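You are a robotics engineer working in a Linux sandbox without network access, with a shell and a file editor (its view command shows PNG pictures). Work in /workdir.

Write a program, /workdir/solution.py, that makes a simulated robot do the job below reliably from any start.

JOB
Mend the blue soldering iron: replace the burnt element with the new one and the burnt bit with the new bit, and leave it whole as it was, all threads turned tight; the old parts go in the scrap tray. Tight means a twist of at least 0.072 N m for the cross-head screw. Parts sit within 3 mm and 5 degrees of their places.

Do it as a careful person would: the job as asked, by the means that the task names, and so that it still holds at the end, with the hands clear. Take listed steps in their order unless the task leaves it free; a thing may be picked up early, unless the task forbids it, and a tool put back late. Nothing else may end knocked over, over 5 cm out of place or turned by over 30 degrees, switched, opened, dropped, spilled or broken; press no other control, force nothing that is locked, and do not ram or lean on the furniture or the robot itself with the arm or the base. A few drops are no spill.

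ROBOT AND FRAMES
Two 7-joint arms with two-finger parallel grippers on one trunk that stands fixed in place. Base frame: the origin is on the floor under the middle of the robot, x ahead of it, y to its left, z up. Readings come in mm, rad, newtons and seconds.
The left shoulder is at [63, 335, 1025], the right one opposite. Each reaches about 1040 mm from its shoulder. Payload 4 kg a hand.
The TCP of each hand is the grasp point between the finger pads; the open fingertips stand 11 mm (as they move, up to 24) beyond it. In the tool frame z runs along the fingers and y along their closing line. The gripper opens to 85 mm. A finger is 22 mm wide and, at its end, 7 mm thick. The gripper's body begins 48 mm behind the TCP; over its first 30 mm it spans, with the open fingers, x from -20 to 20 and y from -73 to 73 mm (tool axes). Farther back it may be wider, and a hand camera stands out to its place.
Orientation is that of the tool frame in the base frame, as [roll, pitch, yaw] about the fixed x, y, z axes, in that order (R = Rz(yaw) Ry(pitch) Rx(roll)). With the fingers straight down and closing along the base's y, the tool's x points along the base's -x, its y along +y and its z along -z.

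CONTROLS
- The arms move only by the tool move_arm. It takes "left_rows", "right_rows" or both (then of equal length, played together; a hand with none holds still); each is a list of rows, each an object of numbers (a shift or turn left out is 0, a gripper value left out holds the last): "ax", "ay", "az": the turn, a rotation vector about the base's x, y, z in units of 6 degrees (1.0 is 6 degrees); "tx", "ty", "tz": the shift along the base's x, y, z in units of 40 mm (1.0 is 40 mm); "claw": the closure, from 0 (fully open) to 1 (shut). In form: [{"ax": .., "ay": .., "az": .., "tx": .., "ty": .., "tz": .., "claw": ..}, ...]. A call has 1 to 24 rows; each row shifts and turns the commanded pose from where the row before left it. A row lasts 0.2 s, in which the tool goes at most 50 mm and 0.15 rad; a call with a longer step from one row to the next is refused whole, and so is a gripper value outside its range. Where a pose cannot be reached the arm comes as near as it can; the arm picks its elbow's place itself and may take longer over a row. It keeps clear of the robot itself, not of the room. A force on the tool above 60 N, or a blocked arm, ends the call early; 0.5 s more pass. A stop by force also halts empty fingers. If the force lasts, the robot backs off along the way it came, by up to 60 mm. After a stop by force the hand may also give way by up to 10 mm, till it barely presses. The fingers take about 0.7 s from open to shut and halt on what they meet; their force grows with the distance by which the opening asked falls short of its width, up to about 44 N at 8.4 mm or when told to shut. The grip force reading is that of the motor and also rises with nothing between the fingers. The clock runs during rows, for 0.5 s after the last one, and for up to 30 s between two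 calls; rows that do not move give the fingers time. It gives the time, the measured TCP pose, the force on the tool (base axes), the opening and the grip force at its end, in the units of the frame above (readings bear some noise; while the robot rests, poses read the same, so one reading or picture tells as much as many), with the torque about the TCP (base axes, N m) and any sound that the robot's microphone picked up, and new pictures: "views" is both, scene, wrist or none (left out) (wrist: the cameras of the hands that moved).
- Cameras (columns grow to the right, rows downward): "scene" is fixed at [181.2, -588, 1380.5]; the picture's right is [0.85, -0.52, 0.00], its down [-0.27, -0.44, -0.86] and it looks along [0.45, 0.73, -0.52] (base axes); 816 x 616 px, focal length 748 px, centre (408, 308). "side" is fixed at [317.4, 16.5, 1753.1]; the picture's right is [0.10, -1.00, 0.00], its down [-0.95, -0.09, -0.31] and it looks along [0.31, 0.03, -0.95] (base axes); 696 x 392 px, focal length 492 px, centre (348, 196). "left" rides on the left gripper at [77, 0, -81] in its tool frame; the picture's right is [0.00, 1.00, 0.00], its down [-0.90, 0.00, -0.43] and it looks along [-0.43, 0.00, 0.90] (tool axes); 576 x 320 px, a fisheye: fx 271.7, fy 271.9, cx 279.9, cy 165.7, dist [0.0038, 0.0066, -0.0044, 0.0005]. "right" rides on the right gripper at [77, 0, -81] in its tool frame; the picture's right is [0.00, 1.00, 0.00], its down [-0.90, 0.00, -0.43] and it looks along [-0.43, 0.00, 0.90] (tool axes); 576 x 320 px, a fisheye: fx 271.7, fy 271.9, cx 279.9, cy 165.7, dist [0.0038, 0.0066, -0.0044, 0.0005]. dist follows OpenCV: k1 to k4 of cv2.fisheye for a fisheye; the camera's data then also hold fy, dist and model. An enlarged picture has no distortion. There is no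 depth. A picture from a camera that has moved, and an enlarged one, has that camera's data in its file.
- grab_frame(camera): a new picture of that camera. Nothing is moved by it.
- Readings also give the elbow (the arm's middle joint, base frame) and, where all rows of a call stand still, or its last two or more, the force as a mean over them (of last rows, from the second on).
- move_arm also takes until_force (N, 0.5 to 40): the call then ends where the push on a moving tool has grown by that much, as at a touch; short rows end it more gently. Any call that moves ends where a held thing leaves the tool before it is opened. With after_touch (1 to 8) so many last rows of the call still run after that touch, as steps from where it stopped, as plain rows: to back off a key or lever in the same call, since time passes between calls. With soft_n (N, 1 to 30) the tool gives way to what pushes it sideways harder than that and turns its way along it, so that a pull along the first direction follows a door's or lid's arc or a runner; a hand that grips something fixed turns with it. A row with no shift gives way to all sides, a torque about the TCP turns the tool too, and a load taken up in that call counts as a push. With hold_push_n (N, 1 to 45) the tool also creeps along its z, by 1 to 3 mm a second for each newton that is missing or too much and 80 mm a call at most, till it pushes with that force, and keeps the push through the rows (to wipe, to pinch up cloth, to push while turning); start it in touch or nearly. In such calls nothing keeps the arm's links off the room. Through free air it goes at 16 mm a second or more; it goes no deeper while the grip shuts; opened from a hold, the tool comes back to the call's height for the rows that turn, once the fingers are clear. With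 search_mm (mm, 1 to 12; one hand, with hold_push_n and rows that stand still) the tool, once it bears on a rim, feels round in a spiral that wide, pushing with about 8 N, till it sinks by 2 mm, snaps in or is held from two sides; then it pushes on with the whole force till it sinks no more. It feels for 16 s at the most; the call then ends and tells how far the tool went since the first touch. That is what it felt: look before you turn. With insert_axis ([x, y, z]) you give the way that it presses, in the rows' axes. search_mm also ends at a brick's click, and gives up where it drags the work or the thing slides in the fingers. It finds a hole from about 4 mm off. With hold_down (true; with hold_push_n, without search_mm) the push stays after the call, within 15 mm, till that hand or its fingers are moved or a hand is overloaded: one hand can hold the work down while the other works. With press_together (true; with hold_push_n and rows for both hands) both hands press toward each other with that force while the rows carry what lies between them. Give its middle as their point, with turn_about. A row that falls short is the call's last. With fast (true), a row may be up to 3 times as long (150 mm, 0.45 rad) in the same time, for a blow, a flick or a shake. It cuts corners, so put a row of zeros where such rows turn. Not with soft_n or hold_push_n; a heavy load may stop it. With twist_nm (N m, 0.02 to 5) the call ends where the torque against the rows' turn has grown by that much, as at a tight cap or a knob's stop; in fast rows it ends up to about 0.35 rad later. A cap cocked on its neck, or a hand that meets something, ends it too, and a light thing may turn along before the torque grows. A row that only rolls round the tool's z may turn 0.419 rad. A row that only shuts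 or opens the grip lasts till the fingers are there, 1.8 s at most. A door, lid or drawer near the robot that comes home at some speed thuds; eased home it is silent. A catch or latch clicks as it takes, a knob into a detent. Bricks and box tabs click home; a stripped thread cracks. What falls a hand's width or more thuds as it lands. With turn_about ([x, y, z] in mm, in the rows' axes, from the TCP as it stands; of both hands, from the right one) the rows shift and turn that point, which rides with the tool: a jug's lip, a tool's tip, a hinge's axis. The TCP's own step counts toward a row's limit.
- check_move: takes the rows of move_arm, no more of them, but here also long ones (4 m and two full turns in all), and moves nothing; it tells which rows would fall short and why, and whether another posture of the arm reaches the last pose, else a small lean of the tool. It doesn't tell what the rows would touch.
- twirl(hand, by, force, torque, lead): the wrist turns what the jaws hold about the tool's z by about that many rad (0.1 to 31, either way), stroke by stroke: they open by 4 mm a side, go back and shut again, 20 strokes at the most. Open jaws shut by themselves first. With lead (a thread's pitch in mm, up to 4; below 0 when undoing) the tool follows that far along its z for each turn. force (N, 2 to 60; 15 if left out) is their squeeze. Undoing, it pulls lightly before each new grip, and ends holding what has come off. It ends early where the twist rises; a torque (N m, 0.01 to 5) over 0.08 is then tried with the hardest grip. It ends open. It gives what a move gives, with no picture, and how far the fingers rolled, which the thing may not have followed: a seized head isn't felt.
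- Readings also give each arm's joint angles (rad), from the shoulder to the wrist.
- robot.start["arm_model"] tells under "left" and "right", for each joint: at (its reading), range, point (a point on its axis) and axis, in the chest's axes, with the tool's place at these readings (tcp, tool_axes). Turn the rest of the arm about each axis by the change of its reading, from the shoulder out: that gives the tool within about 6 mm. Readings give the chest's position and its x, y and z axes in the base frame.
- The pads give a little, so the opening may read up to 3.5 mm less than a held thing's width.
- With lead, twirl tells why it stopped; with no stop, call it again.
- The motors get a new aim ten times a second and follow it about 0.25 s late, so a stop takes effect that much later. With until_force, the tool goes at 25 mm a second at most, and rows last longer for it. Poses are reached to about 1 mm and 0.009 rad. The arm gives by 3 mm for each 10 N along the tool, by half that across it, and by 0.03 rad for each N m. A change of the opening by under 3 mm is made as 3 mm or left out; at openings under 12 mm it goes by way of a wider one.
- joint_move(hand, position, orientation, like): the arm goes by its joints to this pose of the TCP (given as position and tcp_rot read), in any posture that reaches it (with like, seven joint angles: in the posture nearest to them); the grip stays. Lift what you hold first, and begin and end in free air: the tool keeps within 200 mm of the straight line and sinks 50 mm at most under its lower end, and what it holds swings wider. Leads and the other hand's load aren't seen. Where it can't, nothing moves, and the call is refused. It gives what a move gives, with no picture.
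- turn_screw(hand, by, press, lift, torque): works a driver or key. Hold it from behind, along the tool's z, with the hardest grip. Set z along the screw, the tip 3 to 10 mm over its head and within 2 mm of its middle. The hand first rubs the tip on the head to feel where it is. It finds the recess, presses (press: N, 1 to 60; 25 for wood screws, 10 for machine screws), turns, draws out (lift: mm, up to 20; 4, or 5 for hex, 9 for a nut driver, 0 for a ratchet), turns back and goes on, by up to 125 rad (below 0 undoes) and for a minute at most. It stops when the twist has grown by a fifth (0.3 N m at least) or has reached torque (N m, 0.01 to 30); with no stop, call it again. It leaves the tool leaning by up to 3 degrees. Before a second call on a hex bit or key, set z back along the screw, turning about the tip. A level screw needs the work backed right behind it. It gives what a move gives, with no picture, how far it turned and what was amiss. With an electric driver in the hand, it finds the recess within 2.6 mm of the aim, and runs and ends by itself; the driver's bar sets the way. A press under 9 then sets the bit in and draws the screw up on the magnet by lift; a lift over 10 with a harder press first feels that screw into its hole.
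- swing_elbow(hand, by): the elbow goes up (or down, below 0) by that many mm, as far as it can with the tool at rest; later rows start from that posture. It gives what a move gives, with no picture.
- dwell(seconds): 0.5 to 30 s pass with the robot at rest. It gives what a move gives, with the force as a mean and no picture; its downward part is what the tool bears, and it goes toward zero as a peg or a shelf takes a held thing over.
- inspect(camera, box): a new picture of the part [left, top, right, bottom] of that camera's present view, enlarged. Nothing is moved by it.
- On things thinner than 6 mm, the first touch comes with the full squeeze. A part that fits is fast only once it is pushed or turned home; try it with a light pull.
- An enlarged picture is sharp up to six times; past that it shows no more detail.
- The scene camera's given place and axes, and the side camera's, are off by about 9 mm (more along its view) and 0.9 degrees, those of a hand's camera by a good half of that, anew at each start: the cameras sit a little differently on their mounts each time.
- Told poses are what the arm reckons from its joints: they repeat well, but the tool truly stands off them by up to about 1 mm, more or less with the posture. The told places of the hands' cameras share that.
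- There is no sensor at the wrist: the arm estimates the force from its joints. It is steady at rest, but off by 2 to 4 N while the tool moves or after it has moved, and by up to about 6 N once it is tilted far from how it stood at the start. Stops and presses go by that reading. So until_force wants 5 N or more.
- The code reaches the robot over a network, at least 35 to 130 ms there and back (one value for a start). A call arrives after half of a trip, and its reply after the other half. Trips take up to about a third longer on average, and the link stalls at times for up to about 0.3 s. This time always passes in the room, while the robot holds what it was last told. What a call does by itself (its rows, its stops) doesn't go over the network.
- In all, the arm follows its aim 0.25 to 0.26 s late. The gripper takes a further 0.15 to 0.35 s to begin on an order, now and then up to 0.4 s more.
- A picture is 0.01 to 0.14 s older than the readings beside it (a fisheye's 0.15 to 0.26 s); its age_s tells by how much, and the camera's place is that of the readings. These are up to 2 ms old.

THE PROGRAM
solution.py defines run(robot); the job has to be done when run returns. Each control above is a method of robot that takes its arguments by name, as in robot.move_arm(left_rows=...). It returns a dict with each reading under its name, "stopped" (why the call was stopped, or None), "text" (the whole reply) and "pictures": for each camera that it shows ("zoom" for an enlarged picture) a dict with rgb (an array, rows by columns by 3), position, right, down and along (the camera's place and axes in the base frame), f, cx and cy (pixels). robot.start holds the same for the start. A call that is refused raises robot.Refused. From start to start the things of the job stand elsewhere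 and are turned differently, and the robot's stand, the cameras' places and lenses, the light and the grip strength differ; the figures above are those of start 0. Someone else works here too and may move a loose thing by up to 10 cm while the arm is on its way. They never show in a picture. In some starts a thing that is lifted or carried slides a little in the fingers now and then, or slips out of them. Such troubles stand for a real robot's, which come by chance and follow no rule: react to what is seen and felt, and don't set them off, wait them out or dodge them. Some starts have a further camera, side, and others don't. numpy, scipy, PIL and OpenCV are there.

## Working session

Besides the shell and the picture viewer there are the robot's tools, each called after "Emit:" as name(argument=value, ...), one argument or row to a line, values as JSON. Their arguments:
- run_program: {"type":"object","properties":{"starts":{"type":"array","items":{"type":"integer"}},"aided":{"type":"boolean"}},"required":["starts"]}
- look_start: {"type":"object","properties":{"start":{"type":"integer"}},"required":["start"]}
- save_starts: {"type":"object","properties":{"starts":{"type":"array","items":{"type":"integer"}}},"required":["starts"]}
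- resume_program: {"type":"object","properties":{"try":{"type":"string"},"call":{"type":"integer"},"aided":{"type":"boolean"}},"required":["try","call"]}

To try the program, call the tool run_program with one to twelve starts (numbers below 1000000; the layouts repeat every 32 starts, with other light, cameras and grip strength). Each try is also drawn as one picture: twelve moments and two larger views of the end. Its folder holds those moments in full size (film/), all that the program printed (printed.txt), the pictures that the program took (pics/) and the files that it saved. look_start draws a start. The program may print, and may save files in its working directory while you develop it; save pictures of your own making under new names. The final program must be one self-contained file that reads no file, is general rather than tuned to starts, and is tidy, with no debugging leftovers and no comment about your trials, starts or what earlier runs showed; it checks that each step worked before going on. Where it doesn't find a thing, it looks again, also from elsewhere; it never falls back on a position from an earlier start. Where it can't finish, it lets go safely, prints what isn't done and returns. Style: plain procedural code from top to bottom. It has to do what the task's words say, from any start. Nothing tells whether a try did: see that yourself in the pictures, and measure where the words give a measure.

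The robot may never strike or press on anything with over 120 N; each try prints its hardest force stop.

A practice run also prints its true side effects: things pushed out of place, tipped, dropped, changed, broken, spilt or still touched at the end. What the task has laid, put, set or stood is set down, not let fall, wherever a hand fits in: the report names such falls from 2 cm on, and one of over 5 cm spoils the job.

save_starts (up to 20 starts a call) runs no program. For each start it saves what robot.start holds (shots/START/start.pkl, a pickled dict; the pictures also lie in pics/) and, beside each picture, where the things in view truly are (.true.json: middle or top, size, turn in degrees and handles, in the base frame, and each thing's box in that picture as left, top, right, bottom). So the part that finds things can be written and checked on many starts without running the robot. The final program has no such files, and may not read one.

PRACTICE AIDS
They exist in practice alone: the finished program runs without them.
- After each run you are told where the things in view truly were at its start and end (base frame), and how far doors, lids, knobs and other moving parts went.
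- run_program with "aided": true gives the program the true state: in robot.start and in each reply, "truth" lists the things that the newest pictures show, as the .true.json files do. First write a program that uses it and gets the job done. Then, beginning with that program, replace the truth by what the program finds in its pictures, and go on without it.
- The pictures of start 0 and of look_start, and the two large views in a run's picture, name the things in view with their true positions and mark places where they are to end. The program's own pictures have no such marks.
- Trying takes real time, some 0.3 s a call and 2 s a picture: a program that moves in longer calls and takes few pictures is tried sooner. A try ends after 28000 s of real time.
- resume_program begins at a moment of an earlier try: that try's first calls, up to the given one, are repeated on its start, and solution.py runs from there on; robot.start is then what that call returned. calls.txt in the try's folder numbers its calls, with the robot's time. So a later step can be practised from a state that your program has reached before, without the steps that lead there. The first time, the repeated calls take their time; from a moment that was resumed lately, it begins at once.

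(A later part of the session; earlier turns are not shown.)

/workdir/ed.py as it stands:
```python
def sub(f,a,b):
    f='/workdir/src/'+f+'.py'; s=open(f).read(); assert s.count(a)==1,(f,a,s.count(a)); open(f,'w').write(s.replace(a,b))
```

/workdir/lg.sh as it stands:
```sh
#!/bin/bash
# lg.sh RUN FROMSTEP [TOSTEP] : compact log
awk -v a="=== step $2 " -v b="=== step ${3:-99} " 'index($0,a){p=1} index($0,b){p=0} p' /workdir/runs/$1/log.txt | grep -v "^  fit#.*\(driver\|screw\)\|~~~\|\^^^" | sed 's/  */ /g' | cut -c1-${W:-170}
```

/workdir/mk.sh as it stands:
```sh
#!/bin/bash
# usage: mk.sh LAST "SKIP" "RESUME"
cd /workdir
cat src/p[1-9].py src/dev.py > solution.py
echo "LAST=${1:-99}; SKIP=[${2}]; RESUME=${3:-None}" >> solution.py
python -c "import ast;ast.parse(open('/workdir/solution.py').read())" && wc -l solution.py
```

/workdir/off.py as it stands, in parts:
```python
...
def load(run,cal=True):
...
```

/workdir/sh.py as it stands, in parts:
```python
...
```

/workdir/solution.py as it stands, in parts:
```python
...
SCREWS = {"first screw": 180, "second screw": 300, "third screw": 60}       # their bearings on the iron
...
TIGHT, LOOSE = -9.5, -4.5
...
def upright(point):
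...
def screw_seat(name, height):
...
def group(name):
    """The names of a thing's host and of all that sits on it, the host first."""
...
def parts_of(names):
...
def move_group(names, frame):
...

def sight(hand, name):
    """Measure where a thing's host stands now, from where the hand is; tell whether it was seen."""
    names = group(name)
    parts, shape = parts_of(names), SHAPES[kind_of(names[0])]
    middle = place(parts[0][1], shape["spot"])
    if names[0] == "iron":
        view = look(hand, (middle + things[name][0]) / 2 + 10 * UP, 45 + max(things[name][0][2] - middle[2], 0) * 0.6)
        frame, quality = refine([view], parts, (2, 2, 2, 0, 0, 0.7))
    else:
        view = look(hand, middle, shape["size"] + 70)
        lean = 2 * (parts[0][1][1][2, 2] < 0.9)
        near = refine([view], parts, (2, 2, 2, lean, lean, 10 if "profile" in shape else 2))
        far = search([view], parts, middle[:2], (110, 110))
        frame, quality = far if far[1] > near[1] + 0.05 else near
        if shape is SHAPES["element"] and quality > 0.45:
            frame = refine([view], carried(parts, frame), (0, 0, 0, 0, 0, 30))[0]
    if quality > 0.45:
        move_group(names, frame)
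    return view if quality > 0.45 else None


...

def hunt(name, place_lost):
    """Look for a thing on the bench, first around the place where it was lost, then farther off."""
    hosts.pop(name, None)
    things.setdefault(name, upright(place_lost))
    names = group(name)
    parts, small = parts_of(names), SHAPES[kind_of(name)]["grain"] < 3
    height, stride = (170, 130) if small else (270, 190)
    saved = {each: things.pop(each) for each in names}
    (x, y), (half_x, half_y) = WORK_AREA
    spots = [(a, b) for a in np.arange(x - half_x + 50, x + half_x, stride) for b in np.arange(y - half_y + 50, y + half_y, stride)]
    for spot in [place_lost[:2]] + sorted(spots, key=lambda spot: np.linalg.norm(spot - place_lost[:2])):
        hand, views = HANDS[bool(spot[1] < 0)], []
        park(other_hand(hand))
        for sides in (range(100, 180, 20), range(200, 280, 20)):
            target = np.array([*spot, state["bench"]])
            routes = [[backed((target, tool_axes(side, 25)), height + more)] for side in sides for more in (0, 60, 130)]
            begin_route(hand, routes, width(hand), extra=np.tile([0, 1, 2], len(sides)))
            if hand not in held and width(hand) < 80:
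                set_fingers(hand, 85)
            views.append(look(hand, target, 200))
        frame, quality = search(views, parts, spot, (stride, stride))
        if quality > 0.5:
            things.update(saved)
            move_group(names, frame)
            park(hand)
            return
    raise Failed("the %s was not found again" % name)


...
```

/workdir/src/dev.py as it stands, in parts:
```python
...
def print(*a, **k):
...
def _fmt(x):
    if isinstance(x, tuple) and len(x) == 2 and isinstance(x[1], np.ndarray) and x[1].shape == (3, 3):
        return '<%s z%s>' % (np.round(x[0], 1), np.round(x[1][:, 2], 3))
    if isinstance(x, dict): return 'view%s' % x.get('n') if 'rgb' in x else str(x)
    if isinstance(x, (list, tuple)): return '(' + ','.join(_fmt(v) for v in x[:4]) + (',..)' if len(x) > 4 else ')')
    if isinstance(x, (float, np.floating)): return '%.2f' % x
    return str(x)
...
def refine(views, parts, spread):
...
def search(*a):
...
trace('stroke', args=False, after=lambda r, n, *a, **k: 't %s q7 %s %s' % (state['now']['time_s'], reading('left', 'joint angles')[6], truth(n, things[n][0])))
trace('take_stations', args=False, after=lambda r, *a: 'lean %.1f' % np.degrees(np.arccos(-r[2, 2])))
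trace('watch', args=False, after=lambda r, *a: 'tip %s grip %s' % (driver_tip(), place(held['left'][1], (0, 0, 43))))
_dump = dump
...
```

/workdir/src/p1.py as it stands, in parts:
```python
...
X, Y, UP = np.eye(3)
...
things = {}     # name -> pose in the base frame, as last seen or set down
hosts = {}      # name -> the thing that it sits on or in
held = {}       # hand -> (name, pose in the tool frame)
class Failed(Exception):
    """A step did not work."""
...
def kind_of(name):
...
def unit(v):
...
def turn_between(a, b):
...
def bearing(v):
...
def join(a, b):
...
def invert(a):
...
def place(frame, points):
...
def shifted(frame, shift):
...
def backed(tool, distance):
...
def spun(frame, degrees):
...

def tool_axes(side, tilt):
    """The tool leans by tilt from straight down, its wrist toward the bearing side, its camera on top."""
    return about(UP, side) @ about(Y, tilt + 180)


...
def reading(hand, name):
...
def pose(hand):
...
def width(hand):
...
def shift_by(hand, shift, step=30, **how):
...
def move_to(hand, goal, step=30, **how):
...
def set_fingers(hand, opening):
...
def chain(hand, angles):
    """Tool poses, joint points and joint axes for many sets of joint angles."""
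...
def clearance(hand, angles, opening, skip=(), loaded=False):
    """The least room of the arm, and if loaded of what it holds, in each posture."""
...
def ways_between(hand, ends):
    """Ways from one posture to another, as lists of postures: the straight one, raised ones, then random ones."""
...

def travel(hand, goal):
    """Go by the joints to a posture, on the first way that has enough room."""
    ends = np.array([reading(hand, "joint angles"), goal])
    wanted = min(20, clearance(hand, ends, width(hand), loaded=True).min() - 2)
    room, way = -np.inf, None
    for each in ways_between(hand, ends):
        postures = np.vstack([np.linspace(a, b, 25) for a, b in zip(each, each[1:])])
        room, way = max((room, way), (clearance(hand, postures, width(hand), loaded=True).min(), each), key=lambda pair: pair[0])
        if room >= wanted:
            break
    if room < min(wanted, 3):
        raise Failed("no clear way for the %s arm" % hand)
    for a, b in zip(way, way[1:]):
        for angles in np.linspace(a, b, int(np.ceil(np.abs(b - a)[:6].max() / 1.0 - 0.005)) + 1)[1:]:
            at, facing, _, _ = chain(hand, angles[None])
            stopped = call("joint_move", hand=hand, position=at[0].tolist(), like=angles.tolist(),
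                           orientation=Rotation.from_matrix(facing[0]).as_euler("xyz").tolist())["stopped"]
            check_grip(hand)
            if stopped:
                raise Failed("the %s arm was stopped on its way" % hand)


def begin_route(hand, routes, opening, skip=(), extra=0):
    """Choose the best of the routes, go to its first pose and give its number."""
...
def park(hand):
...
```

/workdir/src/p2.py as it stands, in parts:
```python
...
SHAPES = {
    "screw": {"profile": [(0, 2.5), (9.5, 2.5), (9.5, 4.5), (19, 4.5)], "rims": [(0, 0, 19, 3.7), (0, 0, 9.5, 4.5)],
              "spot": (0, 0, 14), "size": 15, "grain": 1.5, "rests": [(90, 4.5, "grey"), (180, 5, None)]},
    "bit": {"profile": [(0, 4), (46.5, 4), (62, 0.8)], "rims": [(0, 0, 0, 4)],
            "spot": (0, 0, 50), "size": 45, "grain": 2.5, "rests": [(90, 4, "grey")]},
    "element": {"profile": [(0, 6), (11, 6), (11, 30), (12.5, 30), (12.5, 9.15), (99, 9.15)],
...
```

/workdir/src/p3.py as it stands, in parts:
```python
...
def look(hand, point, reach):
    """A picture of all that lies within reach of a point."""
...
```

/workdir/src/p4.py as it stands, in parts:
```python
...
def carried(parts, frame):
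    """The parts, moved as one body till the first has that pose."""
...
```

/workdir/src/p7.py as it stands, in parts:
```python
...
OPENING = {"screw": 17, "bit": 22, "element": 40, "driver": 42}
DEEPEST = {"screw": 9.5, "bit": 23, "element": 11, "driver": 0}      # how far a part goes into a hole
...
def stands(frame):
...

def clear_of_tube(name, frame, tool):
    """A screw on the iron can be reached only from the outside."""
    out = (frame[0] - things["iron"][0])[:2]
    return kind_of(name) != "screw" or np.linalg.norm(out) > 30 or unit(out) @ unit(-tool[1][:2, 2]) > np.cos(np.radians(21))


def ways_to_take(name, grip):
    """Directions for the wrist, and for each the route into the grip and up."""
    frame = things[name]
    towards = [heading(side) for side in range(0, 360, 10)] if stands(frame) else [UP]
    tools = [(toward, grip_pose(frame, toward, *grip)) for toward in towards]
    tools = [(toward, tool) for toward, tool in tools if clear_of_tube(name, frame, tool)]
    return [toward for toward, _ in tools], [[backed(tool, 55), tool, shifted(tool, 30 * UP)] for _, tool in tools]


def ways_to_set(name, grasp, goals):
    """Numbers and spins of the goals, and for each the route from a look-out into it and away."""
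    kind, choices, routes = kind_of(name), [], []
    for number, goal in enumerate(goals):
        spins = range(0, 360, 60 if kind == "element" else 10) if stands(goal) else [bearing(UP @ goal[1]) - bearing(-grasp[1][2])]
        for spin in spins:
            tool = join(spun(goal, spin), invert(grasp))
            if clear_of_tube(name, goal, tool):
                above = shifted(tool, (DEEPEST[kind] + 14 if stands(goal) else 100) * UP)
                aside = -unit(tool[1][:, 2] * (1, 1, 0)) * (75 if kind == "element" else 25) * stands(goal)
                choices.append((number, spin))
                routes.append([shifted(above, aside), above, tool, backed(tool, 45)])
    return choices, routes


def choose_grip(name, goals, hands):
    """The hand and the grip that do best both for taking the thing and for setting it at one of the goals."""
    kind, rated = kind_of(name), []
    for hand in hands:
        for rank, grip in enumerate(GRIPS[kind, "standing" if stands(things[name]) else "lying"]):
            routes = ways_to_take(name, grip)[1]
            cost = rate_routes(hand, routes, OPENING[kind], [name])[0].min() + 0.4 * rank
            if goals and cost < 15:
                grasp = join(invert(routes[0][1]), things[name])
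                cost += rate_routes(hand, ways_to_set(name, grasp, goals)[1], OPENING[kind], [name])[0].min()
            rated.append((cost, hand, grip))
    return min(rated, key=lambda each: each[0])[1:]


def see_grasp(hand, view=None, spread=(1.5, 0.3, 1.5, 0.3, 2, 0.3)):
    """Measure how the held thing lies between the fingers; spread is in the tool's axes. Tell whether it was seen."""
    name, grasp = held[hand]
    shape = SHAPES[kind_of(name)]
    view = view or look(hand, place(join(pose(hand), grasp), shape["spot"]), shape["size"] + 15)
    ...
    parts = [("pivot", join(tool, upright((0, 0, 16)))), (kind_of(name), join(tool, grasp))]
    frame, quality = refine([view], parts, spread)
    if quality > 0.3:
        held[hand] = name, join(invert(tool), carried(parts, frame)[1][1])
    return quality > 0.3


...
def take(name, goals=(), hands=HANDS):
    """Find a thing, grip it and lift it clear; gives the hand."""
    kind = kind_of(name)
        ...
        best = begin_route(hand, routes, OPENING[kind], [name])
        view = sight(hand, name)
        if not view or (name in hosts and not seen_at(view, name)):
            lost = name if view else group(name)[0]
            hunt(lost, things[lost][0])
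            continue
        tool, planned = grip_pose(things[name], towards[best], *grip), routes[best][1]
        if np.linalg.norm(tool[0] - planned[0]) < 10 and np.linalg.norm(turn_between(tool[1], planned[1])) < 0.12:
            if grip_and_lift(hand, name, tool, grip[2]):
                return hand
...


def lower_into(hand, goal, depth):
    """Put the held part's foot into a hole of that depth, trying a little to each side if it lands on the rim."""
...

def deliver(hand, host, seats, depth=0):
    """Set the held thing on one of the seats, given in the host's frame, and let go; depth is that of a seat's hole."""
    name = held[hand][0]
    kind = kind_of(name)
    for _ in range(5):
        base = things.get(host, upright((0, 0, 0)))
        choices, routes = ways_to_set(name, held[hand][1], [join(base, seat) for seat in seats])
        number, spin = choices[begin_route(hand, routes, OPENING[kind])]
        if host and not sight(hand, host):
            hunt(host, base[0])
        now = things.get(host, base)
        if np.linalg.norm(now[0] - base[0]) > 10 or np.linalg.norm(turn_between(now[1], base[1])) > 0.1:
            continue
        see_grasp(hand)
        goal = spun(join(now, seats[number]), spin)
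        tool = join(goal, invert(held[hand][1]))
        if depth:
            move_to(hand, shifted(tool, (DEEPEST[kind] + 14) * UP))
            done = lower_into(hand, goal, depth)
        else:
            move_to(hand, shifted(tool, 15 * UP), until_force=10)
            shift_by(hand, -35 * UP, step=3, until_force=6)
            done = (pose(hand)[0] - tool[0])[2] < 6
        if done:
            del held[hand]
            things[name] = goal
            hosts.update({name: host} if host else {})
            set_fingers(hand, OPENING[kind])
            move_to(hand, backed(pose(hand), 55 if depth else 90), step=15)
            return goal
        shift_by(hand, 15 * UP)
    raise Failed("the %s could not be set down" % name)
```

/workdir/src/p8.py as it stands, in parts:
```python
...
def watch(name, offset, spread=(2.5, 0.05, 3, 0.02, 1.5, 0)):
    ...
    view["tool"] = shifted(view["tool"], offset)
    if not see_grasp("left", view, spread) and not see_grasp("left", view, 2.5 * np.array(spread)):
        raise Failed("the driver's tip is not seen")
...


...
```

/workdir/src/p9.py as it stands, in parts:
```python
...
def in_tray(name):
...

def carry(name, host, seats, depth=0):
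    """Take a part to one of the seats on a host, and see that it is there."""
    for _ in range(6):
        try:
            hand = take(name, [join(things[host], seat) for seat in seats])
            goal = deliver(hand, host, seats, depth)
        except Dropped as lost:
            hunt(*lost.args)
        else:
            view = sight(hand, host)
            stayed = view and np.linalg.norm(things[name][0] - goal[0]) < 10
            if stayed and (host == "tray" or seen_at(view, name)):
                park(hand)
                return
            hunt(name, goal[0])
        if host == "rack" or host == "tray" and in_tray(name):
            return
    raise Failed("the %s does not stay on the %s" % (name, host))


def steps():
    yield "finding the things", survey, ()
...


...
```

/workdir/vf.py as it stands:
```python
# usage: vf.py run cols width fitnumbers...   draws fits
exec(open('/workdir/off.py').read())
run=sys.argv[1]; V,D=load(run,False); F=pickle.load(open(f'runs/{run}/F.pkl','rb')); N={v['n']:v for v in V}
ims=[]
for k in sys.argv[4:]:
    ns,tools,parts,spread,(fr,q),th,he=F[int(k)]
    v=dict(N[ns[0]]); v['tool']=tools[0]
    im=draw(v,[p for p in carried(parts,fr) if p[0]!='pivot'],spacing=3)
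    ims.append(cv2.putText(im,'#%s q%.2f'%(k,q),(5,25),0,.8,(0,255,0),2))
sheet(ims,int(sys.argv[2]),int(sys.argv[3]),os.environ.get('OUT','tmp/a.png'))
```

```bash
cd /workdir && python - <<'E'
from ed import sub
s=open('src/p1.py').read()
a=s.index('def travel'); b=s.index('    for a, b in zip(way, way[1:]):\n        for angles in')
s=s[:a]+'''def travel(hand, goal):
    """Go by the joints to a posture, on the first way that has enough room; near its ends less will do."""
    ends = np.array([reading(hand, "joint angles"), goal])
    end_points, end_rooms = chain(hand, ends)[0], clearance(hand, ends, width(hand), loaded=True) - 2
    best = -np.inf, -np.inf, None
    for way in ways_between(hand, ends):
        postures = np.vstack([np.linspace(a, b, 25) for a, b in zip(way, way[1:])])
        rooms = clearance(hand, postures, width(hand), loaded=True)
        wanted = (end_rooms + 0.2 * np.linalg.norm(chain(hand, postures)[0][:, None] - end_points, axis=2)).min(1)
        best = max(best, ((rooms - np.minimum(wanted, 25)).min(), rooms.min(), way), key=lambda each: each[0])
        if best[0] >= 0:
            break
    _, room, way = best
    if room < min(*end_rooms, 3):
        raise Failed("no clear way for the %s arm" % hand)
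'''+s[b:]
open('src/p1.py','w').write(s)

s=open('src/p6.py').read()
a=s.index('def sight'); b=s.index('def hunt')
s=s[:a]+'''def sight(hand, name, rise=0):
    """Measure where a thing's host stands now; gives the view if it was seen. On the iron it looks so high up."""
    names = group(name)
    parts, shape = parts_of(names), SHAPES[kind_of(names[0])]
    middle = place(parts[0][1], shape["spot"])
    if names[0] == "iron":
        view = look(hand, middle + (10 + rise / 2) * UP, 45 + 0.6 * rise)
        frame, quality = refine([view], parts, (2, 2, 2, 0, 0, 0.7))
    else:
        view = look(hand, middle, shape["size"] + 70)
        lean = 2 * (parts[0][1][1][2, 2] < 0.9)
        near = refine([view], parts, (2, 2, 2, lean, lean, 10 if "profile" in shape else 2))
        far = search([view], parts, middle[:2], (110, 110))
        frame, quality = far if far[1] > near[1] + 0.05 else near
        if shape is SHAPES["element"] and quality > 0.45:
            frame = refine([view], carried(parts, frame), (0, 0, 0, 0, 0, 30))[0]
        if shape is SHAPES["tray"] and frame[1][:, 0] @ parts[0][1][1][:, 0] < 0:
            frame = spun(frame, 180)
    if quality > 0.45:
        move_group(names, frame)
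    return view if quality > 0.45 else None


def seen_at(view, name):
    """Whether a part is seen where it should sit on its host; its pose is brought up to date."""
    frame, quality = refine([view], parts_of([name]), (0.4, 0.4, 1.5, 0.7, 0.7, 2 if kind_of(name) == "element" else 0))
    if quality > 0.3:
        things[name] = frame
    return quality > 0.3


def confirm(hand, name, rise=0):
    """Look for a thing where it should be, also from higher up, else search the bench; tell whether it was there."""
    for attempt in range(3):
        if attempt:
            shift_by(hand, 30 * UP - 15 * pose(hand)[1][:, 2], step=10, until_force=10)
        view = sight(hand, name, rise)
        if view and (name not in hosts or seen_at(view, name)):
            return True
    lost = name if view else group(name)[0]
    if lost == "iron":
        raise Failed("the iron is not seen")
    hunt(lost, things[lost][0])
    return False


'''+s[b:]
open('src/p6.py','w').write(s)

s=open('src/p7.py').read()
a=s.index('def clear_of_tube'); b=s.index('def ways_to_take')
s=s[:a]+'''def on_iron(frame):
    off = frame[0] - things["iron"][0]
    return np.linalg.norm(off[:2]) < 30 and off[2] > -20


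def rise_of(frame):
    """How far over the flange there is something to see, if the work is on the iron."""
    return max((frame[0] - things["iron"][0])[2], 0)


def clear_of_tube(name, frame, tool):
    """A screw on the iron can be reached only from the outside."""
    if kind_of(name) != "screw" or not on_iron(frame):
        return True
    return unit((frame[0] - things["iron"][0])[:2]) @ unit(-tool[1][:2, 2]) > np.cos(np.radians(21))


'''+s[b:]
a=s.index('def ways_to_set'); b=s.index('def choose_grip')
s=s[:a]+'''def ways_to_set(name, grasp, goals):
    """Numbers and spins of the goals, and for each the route: look-out, before, above, at the goal and away."""
    kind, choices, routes = kind_of(name), [], []
    for number, goal in enumerate(goals):
        spins = range(0, 360, 60 if kind == "element" else 10) if stands(goal) else [bearing(UP @ goal[1]) - bearing(-grasp[1][2])]
        for spin in spins:
            tool = join(spun(goal, spin), invert(grasp))
            if clear_of_tube(name, goal, tool):
                above = shifted(tool, (DEEPEST[kind] + 14 if stands(goal) else 100) * UP)
                before = look_out = shifted(above, -70 * stands(goal) * unit(tool[1][:, 2] * (1, 1, 0)))
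                if on_iron(goal):
                    look_out = things["iron"][0] - tool[1] @ (-10, 55 * (kind == "element"), 125), tool[1]
                choices.append((number, spin))
                routes.append([look_out, before, above, tool, backed(tool, 55)])
    return choices, routes


'''+s[b:]
sub2=lambda a,b:(s.count(a)==1 or 1/0) and s.replace(a,b)
s=sub2('''    frame, quality = refine([view], parts, spread)
    if quality > 0.3:
        held''','''    near, far = refine([view], parts, spread), refine([view], parts, 2.5 * np.array(spread))
    frame, quality = far if far[1] > near[1] + 0.08 else near
    if quality > 0.3:
        held''')
s=sub2('''        view = sight(hand, name)
        if not view or (name in hosts and not seen_at(view, name)):
            lost = name if view else group(name)[0]
            hunt(lost, things[lost][0])
            continue
''','''        if not confirm(hand, name, rise_of(things[name])):
            continue
''')
s=sub2('''        if np.linalg.norm(tool[0] - planned[0]) < 10 and np.linalg.norm(turn_between(tool[1], planned[1])) < 0.12:
''','''        if close(tool, planned, 10, 7):
''')
a=s.index('def deliver')
s=s[:a]+'''def deliver(hand, host, seats, depth=0):
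    """Set the held thing on one of the seats, given in the host's frame, and let go; depth is that of a seat's hole."""
    name = held[hand][0]
    kind = kind_of(name)
    for _ in range(6):
        goals = [join(things[host], seat) if host else seat for seat in seats]
        choices, routes = ways_to_set(name, held[hand][1], goals)
        best = begin_route(hand, routes, width(hand))
        (number, spin), (_, before, _, planned, _) = choices[best], routes[best]
        if host and not confirm(hand, host, rise_of(goals[number])):
            continue
        see_grasp(hand)
        goal = spun(join(things[host], seats[number]) if host else seats[number], spin)
        tool = join(goal, invert(held[hand][1]))
        if not close(tool, planned, 10, 2.5):
            continue
        if depth:
            move_to(hand, before)
            done = not move_to(hand, shifted(tool, (DEEPEST[kind] + 14) * UP), until_force=10) and lower_into(hand, goal, depth)
        else:
            move_to(hand, shifted(tool, 15 * UP), until_force=10)
            shift_by(hand, -35 * UP, step=3, until_force=6)
            done = (pose(hand)[0] - tool[0])[2] < 6
        if done:
            del held[hand]
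            things[name] = goal
            hosts.update({name: host} if depth else {})
            set_fingers(hand, OPENING[kind])
            move_to(hand, backed(pose(hand), 55 if depth else 90), step=15)
            return
        shift_by(hand, 15 * UP)
    raise Failed("the %s could not be set down" % name)
'''
open('src/p7.py','w').write(s)
sub('p1','''def tool_axes(''','''def close(a, b, distance, degrees):
    return np.linalg.norm(a[0] - b[0]) < distance and np.linalg.norm(turn_between(a[1], b[1])) < np.radians(degrees)


def tool_axes(''')
sub('p8','''if not see_grasp("left", view, spread) and not see_grasp("left", view, 2.5 * np.array(spread)):''','''if not see_grasp("left", view, spread):''')
s=open('src/p9.py').read()
a=s.index('def carry'); b=s.index('def steps')
s=s[:a]+'''def carry(name, host, seats, depth=0):
    """Take a part to one of the seats on a host, and see that it is there."""
    for _ in range(6):
        try:
            hand = take(name, [join(things[host], seat) for seat in seats])
            deliver(hand, host, seats, depth)
            placed = confirm(hand, name, rise_of(things[name])) if depth else confirm(hand, host) and in_tray(name)
            park(hand)
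        except Dropped as lost:
            hunt(*lost.args)
            placed = False
        if placed or host == "rack" or host == "tray" and in_tray(name):
            return
    raise Failed("the %s does not stay on the %s" % (name, host))


'''+s[b:]
open('src/p9.py','w').write(s)
sub('dev',"lambda r, *a: 'lean %.1f' % np.degrees(np.arccos(-r[2, 2])))","lambda r, *a: 'lean %.1f' % np.degrees(np.arccos(-r[2, 2])))\ntrace('confirm')")
sub('dev',"    if isinstance(x, dict):","    if isinstance(x, np.ndarray) and x.ndim == 2: return ''\n    if isinstance(x, dict):")
E
cat > t_absent.py <<'E'
exec(open('/workdir/off.py').read())
V,D=load('023_start2',False); F=pickle.load(open('runs/023_start2/F.pkl','rb')); N={v['n']:v for v in V}
for k in (96,102,108,114,124,130,100,106,112,126,132):
    ns,tools,parts,spread,(fr,q),th,he=F[k]; v=N[ns[0]]; things.clear(); things.update(th); o=[]
    seats=[screw_seat(n,LOOSE) for n in SCREWS] if parts[0][0]=='iron' else [upright((x,0,12.5)) for x in(-60,-30,0)]
    for s in seats:
        f=join(fr,s); there=any(kind_of(n)=='screw' and np.linalg.norm(g[0]-f[0])<6 for n,g in th.items())
        o.append('%s %.2f'%('THERE' if there else 'empty',refine([v],[('screw',f)],(0.4,0.4,1.5,.7,.7,0))[1]))
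    print(k,parts[0][0],o)
E
python t_absent.py
```

```text
96 iron ['THERE 0.55', 'THERE 0.61', 'THERE 0.65']
102 iron ['empty 0.08', 'THERE 0.55', 'THERE 0.61']
108 iron ['empty 0.02', 'empty 0.07', 'THERE 0.57']
114 iron ['empty 0.06', 'empty 0.05', 'empty 0.04']
124 iron ['empty 0.07', 'empty 0.00', 'empty 0.11']
130 iron ['empty 0.07', 'empty 0.04', 'THERE 0.64']
100 rack ['THERE 0.38', 'empty 0.03', 'empty 0.00']
106 rack ['THERE 0.48', 'THERE 0.43', 'empty 0.14']
112 rack ['THERE 0.35', 'THERE 0.27', 'THERE 0.44']
126 rack ['THERE 0.37', 'THERE 0.27', 'THERE 0.45']
132 rack ['THERE 0.52', 'THERE 0.51', 'empty 0.01']
```

```bash
cd /workdir && python - <<'E'
from ed import sub
sub('p4','''    if "profile" not in SHAPES[kind]:
''','''    if kind in ("rack", "spares"):
        return (np.abs(place(invert(frame), points)) < (68, 24, 21.5)).all(1)
    if "profile" not in SHAPES[kind]:
''')
sub('p6','''    if quality > 0.3:
        things[name] = frame
    return quality > 0.3''','''    if quality > 0.27:
        things[name] = frame
    return quality > 0.27''')
E
python t_absent.py | tail -5; ./mk.sh 99; rm -f runs/02[123]_start[013]/D.pkl
```

```text
100 rack ['THERE 0.47', 'empty 0.03', 'empty 0.00']
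106 rack ['THERE 0.58', 'THERE 0.52', 'empty 0.00']
112 rack ['THERE 0.35', 'THERE 0.31', 'THERE 0.52']
126 rack ['THERE 0.48', 'THERE 0.33', 'THERE 0.46']
132 rack ['THERE 0.53', 'THERE 0.61', 'empty 0.01']
1384 solution.py
```

Emit:
run_program(
  starts=[0,1,3,5],
  aided=true,
)

```text
start 0: the program ran to its end; ended at 463 s after 204 calls; force stops 0; side effects: bay screwdriver is still touched; picture: runs/025_start0/film.png
truly, at the start (base frame, mm): new element middle [552.0, 212.0, 789.0], turned 19.0 degrees; new bit middle [655.0, 275.0, 777.0], turned -89.0 degrees; cross-head screw middle [636.0, 101.0, 882.0], turned -90.0 degrees; cross-head screw middle [603.0, 120.0, 882.0], turned -90.0 degrees; burnt element middle [625.0, 120.0, 918.0], turned -90.0 degrees; burnt bit middle [625.0, 120.0, 977.0], turned -90.0 degrees; iron scrap top [656.0, -192.0, 744.0], turned -108.0 degrees
truly, at the end (base frame, mm): new element middle [552.0, 212.0, 789.0], turned 19.0 degrees; new bit middle [655.0, 275.0, 777.0], turned -89.0 degrees; cross-head screw middle [636.0, 101.0, 882.0], turned -90.0 degrees; cross-head screw middle [603.0, 120.0, 887.0], turned -165.0 degrees; burnt element middle [625.0, 120.0, 918.0], turned -90.0 degrees; burnt bit middle [663.0, -168.0, 748.0], turned -109.0 degrees; iron scrap top [656.0, -192.0, 744.0], turned -108.0 degrees; cross screwdriver middle [601.0, 120.0, 1006.0], turned -168.0 degrees; screw block middle [726.0, -1.0, 751.0], turned -124.0 degrees; scrap tray middle [656.0, -192.0, 752.0], turned -108.0 degrees; spares block middle [654.0, 320.0, 751.0], turned -89.0 degrees; white mains cord middle [792.0, 292.0, 745.0]; leaflet middle [965.0, 31.0, 873.0], turned -96.0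 degrees

start 1: the program ran to its end; ended at 333 s after 150 calls; force stops 0; side effects: bay screwdriver is still touched; picture: runs/025_start1/film.png
truly, at the start (base frame, mm): new element middle [452.0, 423.0, 760.0], turned 107.0 degrees; new bit middle [620.0, 376.0, 777.0], turned -55.0 degrees; cross-head screw middle [586.0, 101.0, 882.0], turned -90.0 degrees; cross-head screw middle [586.0, 139.0, 882.0], turned -90.0 degrees; cross-head screw middle [553.0, 120.0, 882.0], turned -90.0 degrees; burnt element middle [575.0, 120.0, 918.0], turned -90.0 degrees; burnt bit middle [575.0, 120.0, 977.0], turned -90.0 degrees; iron scrap top [585.0, -230.0, 744.0], turned -90.0 degrees
truly, at the end (base frame, mm): new element middle [452.0, 423.0, 760.0], turned 107.0 degrees; new bit middle [620.0, 376.0, 777.0], turned -55.0 degrees; cross-head screw middle [586.0, 101.0, 882.0], turned -90.0 degrees; cross-head screw middle [586.0, 139.0, 882.0], turned -90.0 degrees; cross-head screw middle [553.0, 120.0, 885.0], turned 41.0 degrees; burnt element middle [575.0, 120.0, 918.0], turned -90.0 degrees; burnt bit middle [586.0, -260.0, 748.0], turned 91.0 degrees; iron scrap top [585.0, -230.0, 744.0], turned -90.0 degrees; cross screwdriver middle [812.0, 146.0, 1149.0], turned -14.0 degrees; leaflet middle [913.0, 32.0, 873.0], turned -86.0 degrees; white mains cord middle [742.0, 292.0, 745.0]

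start 3: the program ran to its end; ended at 619 s after 280 calls; force stops 0; side effects: bay screwdriver is still touched; picture: runs/025_start3/film.png
truly, at the start (base frame, mm): new element middle [550.0, 232.0, 789.0], turned -80.0 degrees; new bit middle [683.0, 296.0, 777.0], turned -83.0 degrees; cross-head screw middle [686.0, 89.0, 882.0], turned -90.0 degrees; cross-head screw middle [653.0, 70.0, 882.0], turned -90.0 degrees; burnt element middle [675.0, 70.0, 918.0], turned -90.0 degrees; burnt bit middle [675.0, 70.0, 977.0], turned -90.0 degrees; iron scrap top [730.0, -316.0, 744.0], turned -81.0 degrees; cross screwdriver middle [540.0, -126.0, 755.0], turned 65.0 degrees
truly, at the end (base frame, mm): new element middle [550.0, 232.0, 789.0], turned -80.0 degrees; new bit middle [683.0, 296.0, 777.0], turned -83.0 degrees; cross-head screw middle [686.0, 51.0, 887.0], turned 77.0 degrees; cross-head screw middle [686.0, 89.0, 882.0], turned -90.0 degrees; cross-head screw middle [653.0, 70.0, 887.0], turned 85.0 degrees; burnt element middle [675.0, 70.0, 918.0], turned -90.0 degrees; burnt bit middle [737.0, -344.0, 748.0], turned 97.0 degrees; iron scrap top [731.0, -316.0, 744.0], turned -80.0 degrees; cross screwdriver middle [652.0, 52.0, 1088.0], turned 3.0 degrees; screw block middle [717.0, -123.0, 751.0], turned -70.0 degrees; scrap tray middle [731.0, -316.0, 752.0], turned -80.0 degrees

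start 5: the program ran to its end; ended at 978 s after 468 calls; force stops 0; side effects: bay screwdriver is still touched; picture: runs/025_start5/film.png
truly, at the start (base frame, mm): new element middle [528.0, -9.0, 789.0], turned -20.0 degrees; new bit middle [568.0, 154.0, 777.0], turned -70.0 degrees; cross-head screw middle [636.0, -11.0, 882.0], turned -90.0 degrees; cross-head screw middle [603.0, -30.0, 882.0], turned -90.0 degrees; burnt element middle [625.0, -30.0, 918.0], turned -90.0 degrees; burnt bit middle [625.0, -30.0, 977.0], turned -90.0 degrees; iron scrap top [712.0, -379.0, 744.0], turned -88.0 degrees; cross screwdriver middle [493.0, -269.0, 755.0], turned 53.0 degrees; spares block middle [552.0, 196.0, 751.0], turned -70.0 degrees; screw block middle [625.0, -197.0, 751.0], turned -81.0 degrees
truly, at the end (base frame, mm): new element middle [528.0, -9.0, 789.0], turned -20.0 degrees; new bit middle [568.0, 154.0, 777.0], turned -70.0 degrees; cross-head screw middle [636.0, -49.0, 887.0], turned 82.0 degrees; cross-head screw middle [636.0, -11.0, 887.0], turned 62.0 degrees; cross-head screw middle [603.0, -30.0, 887.0], turned -1.0 degrees; burnt element middle [625.0, -30.0, 918.0], turned -90.0 degrees; burnt bit middle [712.0, -408.0, 748.0], turned 90.0 degrees; iron scrap top [712.0, -380.0, 744.0], turned -88.0 degrees; cross screwdriver middle [616.0, -11.0, 1006.0], turned -33.0 degrees; screw block middle [625.0, -197.0, 751.0], turned -81.0 degrees; spares block middle [552.0, 196.0, 751.0], turned -70.0 degrees; white mains cord middle [792.0, 142.0, 745.0]; leaflet middle [935.0, -135.0, 873.0], turned -95.0 degrees; scrap tray middle [712.0, -380.0, 752.0], turned -88.0 degrees
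```

```bash
cd /workdir; for i in 0 1 3 5; do echo "=== $i"; W=150 ./lg.sh 025_start$i 2 | grep -v "^ File\|step(\*args\|try: \|^ fit" | tail -22; done
```

```text
=== 0
 watch -> 3.66 tip [ -5.94 -1.26 161.33] grip [ 0.11 -0.44 0.44]
 stroke -> (0,0.71) t 348.8 q7 2.36 TRUE [603.0, 120.0, 887.0] [877.0, 896.0] tilt 0 yaw -169.0
 watch -> 4.19 tip [ -6.27 -1.26 161.55] grip [-0.07 -0.44 0.67]
 stroke -> (0,1.20) t 364.4 q7 2.351 TRUE [603.0, 120.0, 887.0] [877.0, 896.0] tilt 0 yaw 104.0
 watch -> 4.61 tip [ 0.38 -1.26 155.66] grip [ 0.77 -0.44 -5.34]
 stroke -> (0,0.83) t 381.8 q7 2.377 TRUE [603.0, 120.0, 887.0] [877.0, 896.0] tilt 0 yaw -33.0
 watch -> 4.68 tip [ -2.07 -1.26 155.77] grip [ 0.19 -0.44 -5.21]
 stroke -> (0,1.32) t 397.5 q7 2.347 TRUE [603.0, 120.0, 887.0] [877.0, 896.0] tilt 0 yaw -130.0
 watch -> 4.71 tip [ -1.91 -1.26 155.39] grip [ 0.48 -0.44 -5.59]
 stroke -> (0,0.86) t 413.2 q7 2.363 TRUE [603.0, 120.0, 887.0] [877.0, 896.0] tilt 0 yaw 140.0
 watch -> 4.78 tip [ -1.9 -1.26 155.7 ] grip [ 0.61 -0.44 -5.28]
 stroke -> (0,1.03) t 428.8 q7 2.344 TRUE [603.0, 120.0, 887.0] [877.0, 896.0] tilt 0 yaw 43.0
 watch -> 4.85 tip [ 2.81 -1.26 154.56] grip [ 1.57 -0.44 -6.44]
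 stroke -> (0,1.78) t 444.5 q7 2.36 TRUE [603.0, 120.0, 887.0] [877.0, 896.0] tilt 0 yaw -75.0
 watch -> 4.79 tip [ 3.25 -1.26 154.92] grip [ 1.85 -0.44 -6.07]
 stroke -> (0,2.09) t 462.0 q7 2.367 TRUE [603.0, 120.0, 887.0] [877.0, 896.0] tilt 0 yaw -165.0
Traceback (most recent call last):
<run_path>.Failed: the first screw is not seen

=== 1
 stroke -> (0,2.61) t 263.4 q7 1.937 TRUE [553.0, 120.0, 884.0] [874.0, 893.0] tilt 0 yaw -49.0
 watch -> 1.57 tip [ -8.66 -0.14 161.28] grip [-0.99 -0.45 0.47]
 stroke -> (0,2.19) t 278.4 q7 1.939 TRUE [553.0, 120.0, 884.0] [875.0, 894.0] tilt 0 yaw -139.0
 watch -> 2.07 tip [-10.16 -0.14 161.23] grip [-1.11 -0.45 0.49]
 stroke -> (0,2.26) t 293.4 q7 1.95 TRUE [553.0, 120.0, 885.0] [875.0, 894.0] tilt 0 yaw 131.0
 watch -> 2.65 tip [-11.84 -0.14 161.29] grip [-1.07 -0.45 0.65]
 stroke -> (0,2.48) t 309.9 q7 1.923 TRUE [553.0, 120.0, 885.0] [876.0, 895.0] tilt 0 yaw 41.0
 watch -> 3.22 tip [-13.52 -0.14 161.22] grip [-0.9 -0.45 0.72]
drive -> False 
>pass_driver (left) c 141 t 313.1
8, in run
 pass_driver("left")
 begin_route(giver, [[driver_grip(giver, meeting)]], width(giver))
 travel(hand, postures[best])
 stopped = call("joint_move", hand=hand, position=at[0].tolist(), like=angles.tolist(),
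 orientation=Rotation.from_matrix(facing[0]).as_euler("xyz").tolist())["stopped"]
 r = _call(name, **args)
 reply = getattr(state["robot"], name)(**args)
Refused: it found no way there; nothing moved

=== 3
 stroke -> (0,1.87) t 564.7 q7 2.59 TRUE [686.0, 51.0, 886.0] [877.0, 896.0] tilt 0 yaw -15.0
 watch -> 3.99 tip [ -2.58 -0.4 162.49] grip [0.71 0.34 1.53]
 stroke -> (0,1.24) t 580.5 q7 2.588 TRUE [686.0, 51.0, 887.0] [877.0, 896.0] tilt 0 yaw -105.0
 watch -> 4.57 tip [ -3.19 -0.4 162.45] grip [0.72 0.34 1.5 ]
 stroke -> (0,2.21) t 597.0 q7 2.574 TRUE [686.0, 51.0, 887.0] [877.0, 896.0] tilt 0 yaw 167.0
 watch -> 4.62 tip [ -2.89 -0.4 162.65] grip [1.18 0.34 1.7 ]
 stroke -> (0,2.40) t 612.9 q7 2.58 TRUE [686.0, 51.0, 887.0] [877.0, 896.0] tilt 0 yaw 77.0
 watch -> 4.71 tip [ -0.67 -0.4 161.45] grip [1.72 0.34 0.46]
drive -> True 
>drive (third screw,1) c 278 t 616.4
py", line 1317, in g
 axes = take_stations(name, way)
 side = sides[begin_route("right", watches, width("right"))]
 travel(hand, postures[best])
 stopped = call("joint_move", hand=hand, position=at[0].tolist(), like=angles.tolist(),
 orientation=Rotation.from_matrix(facing[0]).as_euler("xyz").tolist())["stopped"]
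 r = _call(name, **args)
 reply = getattr(state["robot"], name)(**args)
Refused: it found no way there; nothing moved

=== 5
 watch -> 1.02 tip [ -9.44 -0.66 162.95] grip [-1.1 -0.62 2.17]
 stroke -> (0,1.73) t 868.5 q7 1.375 TRUE [636.0, -11.0, 884.0] [874.0, 893.0] tilt 0 yaw -25.0
 watch -> 1.61 tip [ -9.41 -0.66 162.63] grip [-1.02 -0.62 1.85]
 stroke -> (0,1.58) t 883.7 q7 1.377 TRUE [636.0, -11.0, 884.0] [875.0, 894.0] tilt 0 yaw -115.0
 watch -> 2.20 tip [ -9. -0.66 163.87] grip [-0.92 -0.62 3.07]
 stroke -> (0,2.65) t 898.6 q7 1.37 TRUE [636.0, -11.0, 885.0] [875.0, 894.0] tilt 0 yaw 155.0
 watch -> 2.82 tip [ -9.79 -0.66 162.98] grip [-1.31 -0.62 2.2 ]
 stroke -> (0,1.77) t 915.2 q7 1.361 TRUE [636.0, -11.0, 886.0] [876.0, 895.0] tilt 0 yaw 65.0
 watch -> 3.43 tip [ -9.92 -0.66 163.37] grip [-1.29 -0.62 2.6 ]
 stroke -> (0,2.19) t 931.8 q7 1.379 TRUE [636.0, -11.0, 886.0] [877.0, 896.0] tilt 0 yaw -25.0
 watch -> 3.97 tip [ -9.72 -0.66 162.79] grip [-1.08 -0.62 2.02]
 stroke -> (0,1.57) t 947.3 q7 1.363 TRUE [636.0, -11.0, 887.0] [877.0, 896.0] tilt 0 yaw -115.0
 watch -> 4.59 tip [ -9.53 -0.66 162.62] grip [-1.12 -0.62 1.84]
 stroke -> (0,2.15) t 962.4 q7 1.36 TRUE [636.0, -11.0, 887.0] [877.0, 896.0] tilt 0 yaw 155.0
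 watch -> 4.82 tip [ -9.91 -0.66 162.96] grip [-1.32 -0.62 2.19]
 stroke -> (0,2.70) t 977.3 q7 1.363 TRUE [636.0, -11.0, 887.0] [877.0, 896.0] tilt 0 yaw 62.0
Traceback (most recent call last):
<run_path>.Failed: the third screw is not seen
```

```bash
cd /workdir && for r in 0 5; do grep "fit#.*'screw'\]" runs/025_start$r/log.txt | tail -7 | cut -c1-90; done; f() { grep -o "fit#[0-9]*.*'screw'\]" runs/$1/log.txt | tail -3 | grep -o "#[0-9]*" | tr -d '#' | tr '\n' ' '; }; OUT=tmp/a1.png python vf.py 025_start0 3 500 $(f 025_start0); OUT=tmp/a2.png python vf.py 025_start5 3 500 $(f 025_start5)
python -c "
import cv2,numpy as np
cv2.imwrite('tmp/a.png',np.vstack([cv2.imread('tmp/a%d.png'%k) for k in (1,2)]))"
python - <<'E'
import pickle,numpy as np
for r,h in (('025_start1','left'),('025_start3','right')):
    D=pickle.load(open(f'/workdir/runs/{r}/D.pkl','rb'))
    for n,name,t,m in D['moves'][-9:]: print(n,name,t,m[h+'_position'],m[h+'_joint angles'])
    print(m)
E
```

```text
  fit#48 v [158] ['screw'] q 0.54 d [ 0.14 -0.    0.42] [-0.  0.  0.]
  fit#51 v [167] ['screw'] q 0.49 d [ 0.13 -0.02  0.07] [0. 0. 0.]
  fit#54 v [174] ['screw'] q 0.53 d [ 0.14 -0.03  0.03] [ 0.  0. -0.]
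  fit#57 v [181] ['screw'] q 0.53 d [ 0.11 -0.02  0.06] [0. 0. 0.]
  fit#60 v [188] ['screw'] q 0.58 d [ 0.18 -0.03  0.07] [ 0.  0. -0.]
  fit#63 v [195] ['screw'] q 0.58 d [ 0.14 -0.03 -0.05] [ 0.  0. -0.]
  fit#66 v [204] ['screw'] q 0.14 d [-0.09  0.02  0.03] [-0. -0. -0.]
  fit#162 v [421] ['screw'] q 0.60 d [0.04 0.09 0.6 ] [-0.  0.  0.]
  fit#165 v [428] ['screw'] q 0.60 d [0.04 0.07 0.62] [-0.  0. -0.]
  fit#168 v [437] ['screw'] q 0.59 d [0.04 0.14 0.61] [-0.  0. -0.]
  fit#171 v [446] ['screw'] q 0.60 d [0.03 0.07 0.54] [-0.  0.  0.]
  fit#174 v [454] ['screw'] q 0.61 d [0.04 0.07 0.62] [-0.  0.  0.]
  fit#177 v [461] ['screw'] q 0.35 d [0.01 0.13 0.23] [-0.  0. -0.]
  fit#180 v [468] ['screw'] q 0.29 d [-0.01  0.12 -0.06] [-0. -0.  0.]
141 move_arm 313.1 [528.8, 129.4, 1147.8] [0.096, 0.414, -0.534, 1.077, 0.232, 1.55, 1.972]
142 joint_move 314.2 [528.6, 129.1, 1147.9] [0.096, 0.412, -0.534, 1.077, 0.232, 1.548, 1.972]
143 joint_move 317.5 [528.6, 129.1, 1147.9] [0.096, 0.412, -0.534, 1.079, 0.232, 1.548, 1.972]
144 joint_move 320.9 [528.5, 129.2, 1148.0] [0.096, 0.412, -0.534, 1.079, 0.232, 1.548, 1.972]
145 joint_move 324.2 [528.6, 129.1, 1147.9] [0.096, 0.412, -0.534, 1.079, 0.232, 1.548, 1.972]
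146 move_arm 324.9 [528.6, 129.1, 1147.9] [0.096, 0.412, -0.534, 1.077, 0.232, 1.548, 1.972]
147 joint_move 326.5 [474.6, 153.5, 1148.3] [-0.002, 0.257, -0.553, 1.285, 0.154, 1.484, 2.007]
148 joint_move 329.5 [684.7, 172.5, 1099.9] [-0.059, 0.407, -0.525, 1.454, 0.536, 0.712, 1.367]
149 joint_move 333.0 [759.1, 158.8, 1173.8] [-0.147, 0.408, -0.531, 1.578, 1.279, 0.164, 0.443]
{'left_position': [759.1, 158.8, 1173.8], 'left_tcp_rot': [-2.004, -0.002, -1.836], 'left_wrist_force': [-1.2, -0.6, -1.1], 'left_moment': [0.13, 0.18, 0.21], 'left_gripper_width': 33.1, 'left_gripper_force': 21.8, 'left_joint angles': [-0.147, 0.408, -0.531, 1.578, 1.279, 0.164, 0.443], 'left_elbow': [222.1, 360.1, 1412.0], 'right_position': [380.1, -430.2, 1120.2], 'right_tcp_rot': [-3.142, -0.178, -0.002], 'right_wrist_force': [-1.6, -0.2, 1.2], 'right_moment': [-0.01, -0.2, 0.21], 'right_gripper_width': 60.4, 'right_gripper_force': 0.0, 'right_joint angles': [0.016, -0.087, 0.344, 1.714, -0.03, 1.34, 0.333], 'right_elbow': [25.8, -336.1, 1444.0]}
269 move_arm 597.0 [640.8, -27.8, 905.5] [-0.138, 0.988, -0.337, 1.895, 1.08, -0.977, -0.113]
271 move_arm 598.8 [640.7, -27.8, 905.5] [-0.138, 0.988, -0.337, 1.895, 1.08, -0.977, -0.113]
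272 move_arm 599.6 [640.8, -27.8, 905.5] [-0.138, 0.988, -0.337, 1.895, 1.08, -0.977, -0.113]
273 move_arm 600.9 [640.6, -27.8, 905.6] [-0.138, 0.988, -0.337, 1.895, 1.08, -0.977, -0.113]
274 move_arm 606.5 [640.6, -27.7, 905.6] [-0.138, 0.988, -0.337, 1.895, 1.08, -0.977, -0.113]
275 move_arm 607.3 [640.8, -27.8, 905.4] [-0.138, 0.988, -0.337, 1.895, 1.08, -0.977, -0.113]
276 move_arm 612.9 [640.8, -27.8, 905.5] [-0.138, 0.988, -0.337, 1.895, 1.08, -0.977, -0.113]
278 move_arm 616.4 [640.8, -27.8, 905.4] [-0.14, 0.988, -0.337, 1.895, 1.08, -0.977, -0.112]
279 joint_move 618.6 [570.3, -65.9, 1029.9] [-0.29, 0.614, -0.403, 2.129, 1.173, -0.958, -0.3]
{'left_position': [637.9, 50.6, 1146.3], 'left_tcp_rot': [3.112, 0.312, 3.046], 'left_wrist_force': [3.0, -0.4, -2.8], 'left_moment': [-0.1, 0.5, -0.11], 'left_gripper_width': 31.6, 'left_gripper_force': 22.0, 'left_joint angles': [0.297, 0.724, -0.742, 0.648, 0.7, 1.642, 2.532], 'left_elbow': [326.0, 255.8, 1343.0], 'right_position': [570.3, -65.9, 1029.9], 'right_tcp_rot': [3.133, -1.363, 1.052], 'right_wrist_force': [-1.5, 2.5, 2.0], 'right_moment': [-0.24, 0.05, -0.38], 'right_gripper_width': 60.4, 'right_gripper_force': 0.2, 'right_joint angles': [-0.29, 0.614, -0.403, 2.129, 1.173, -0.958, -0.3], 'right_elbow': [289.1, -405.0, 1370.0]}
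```

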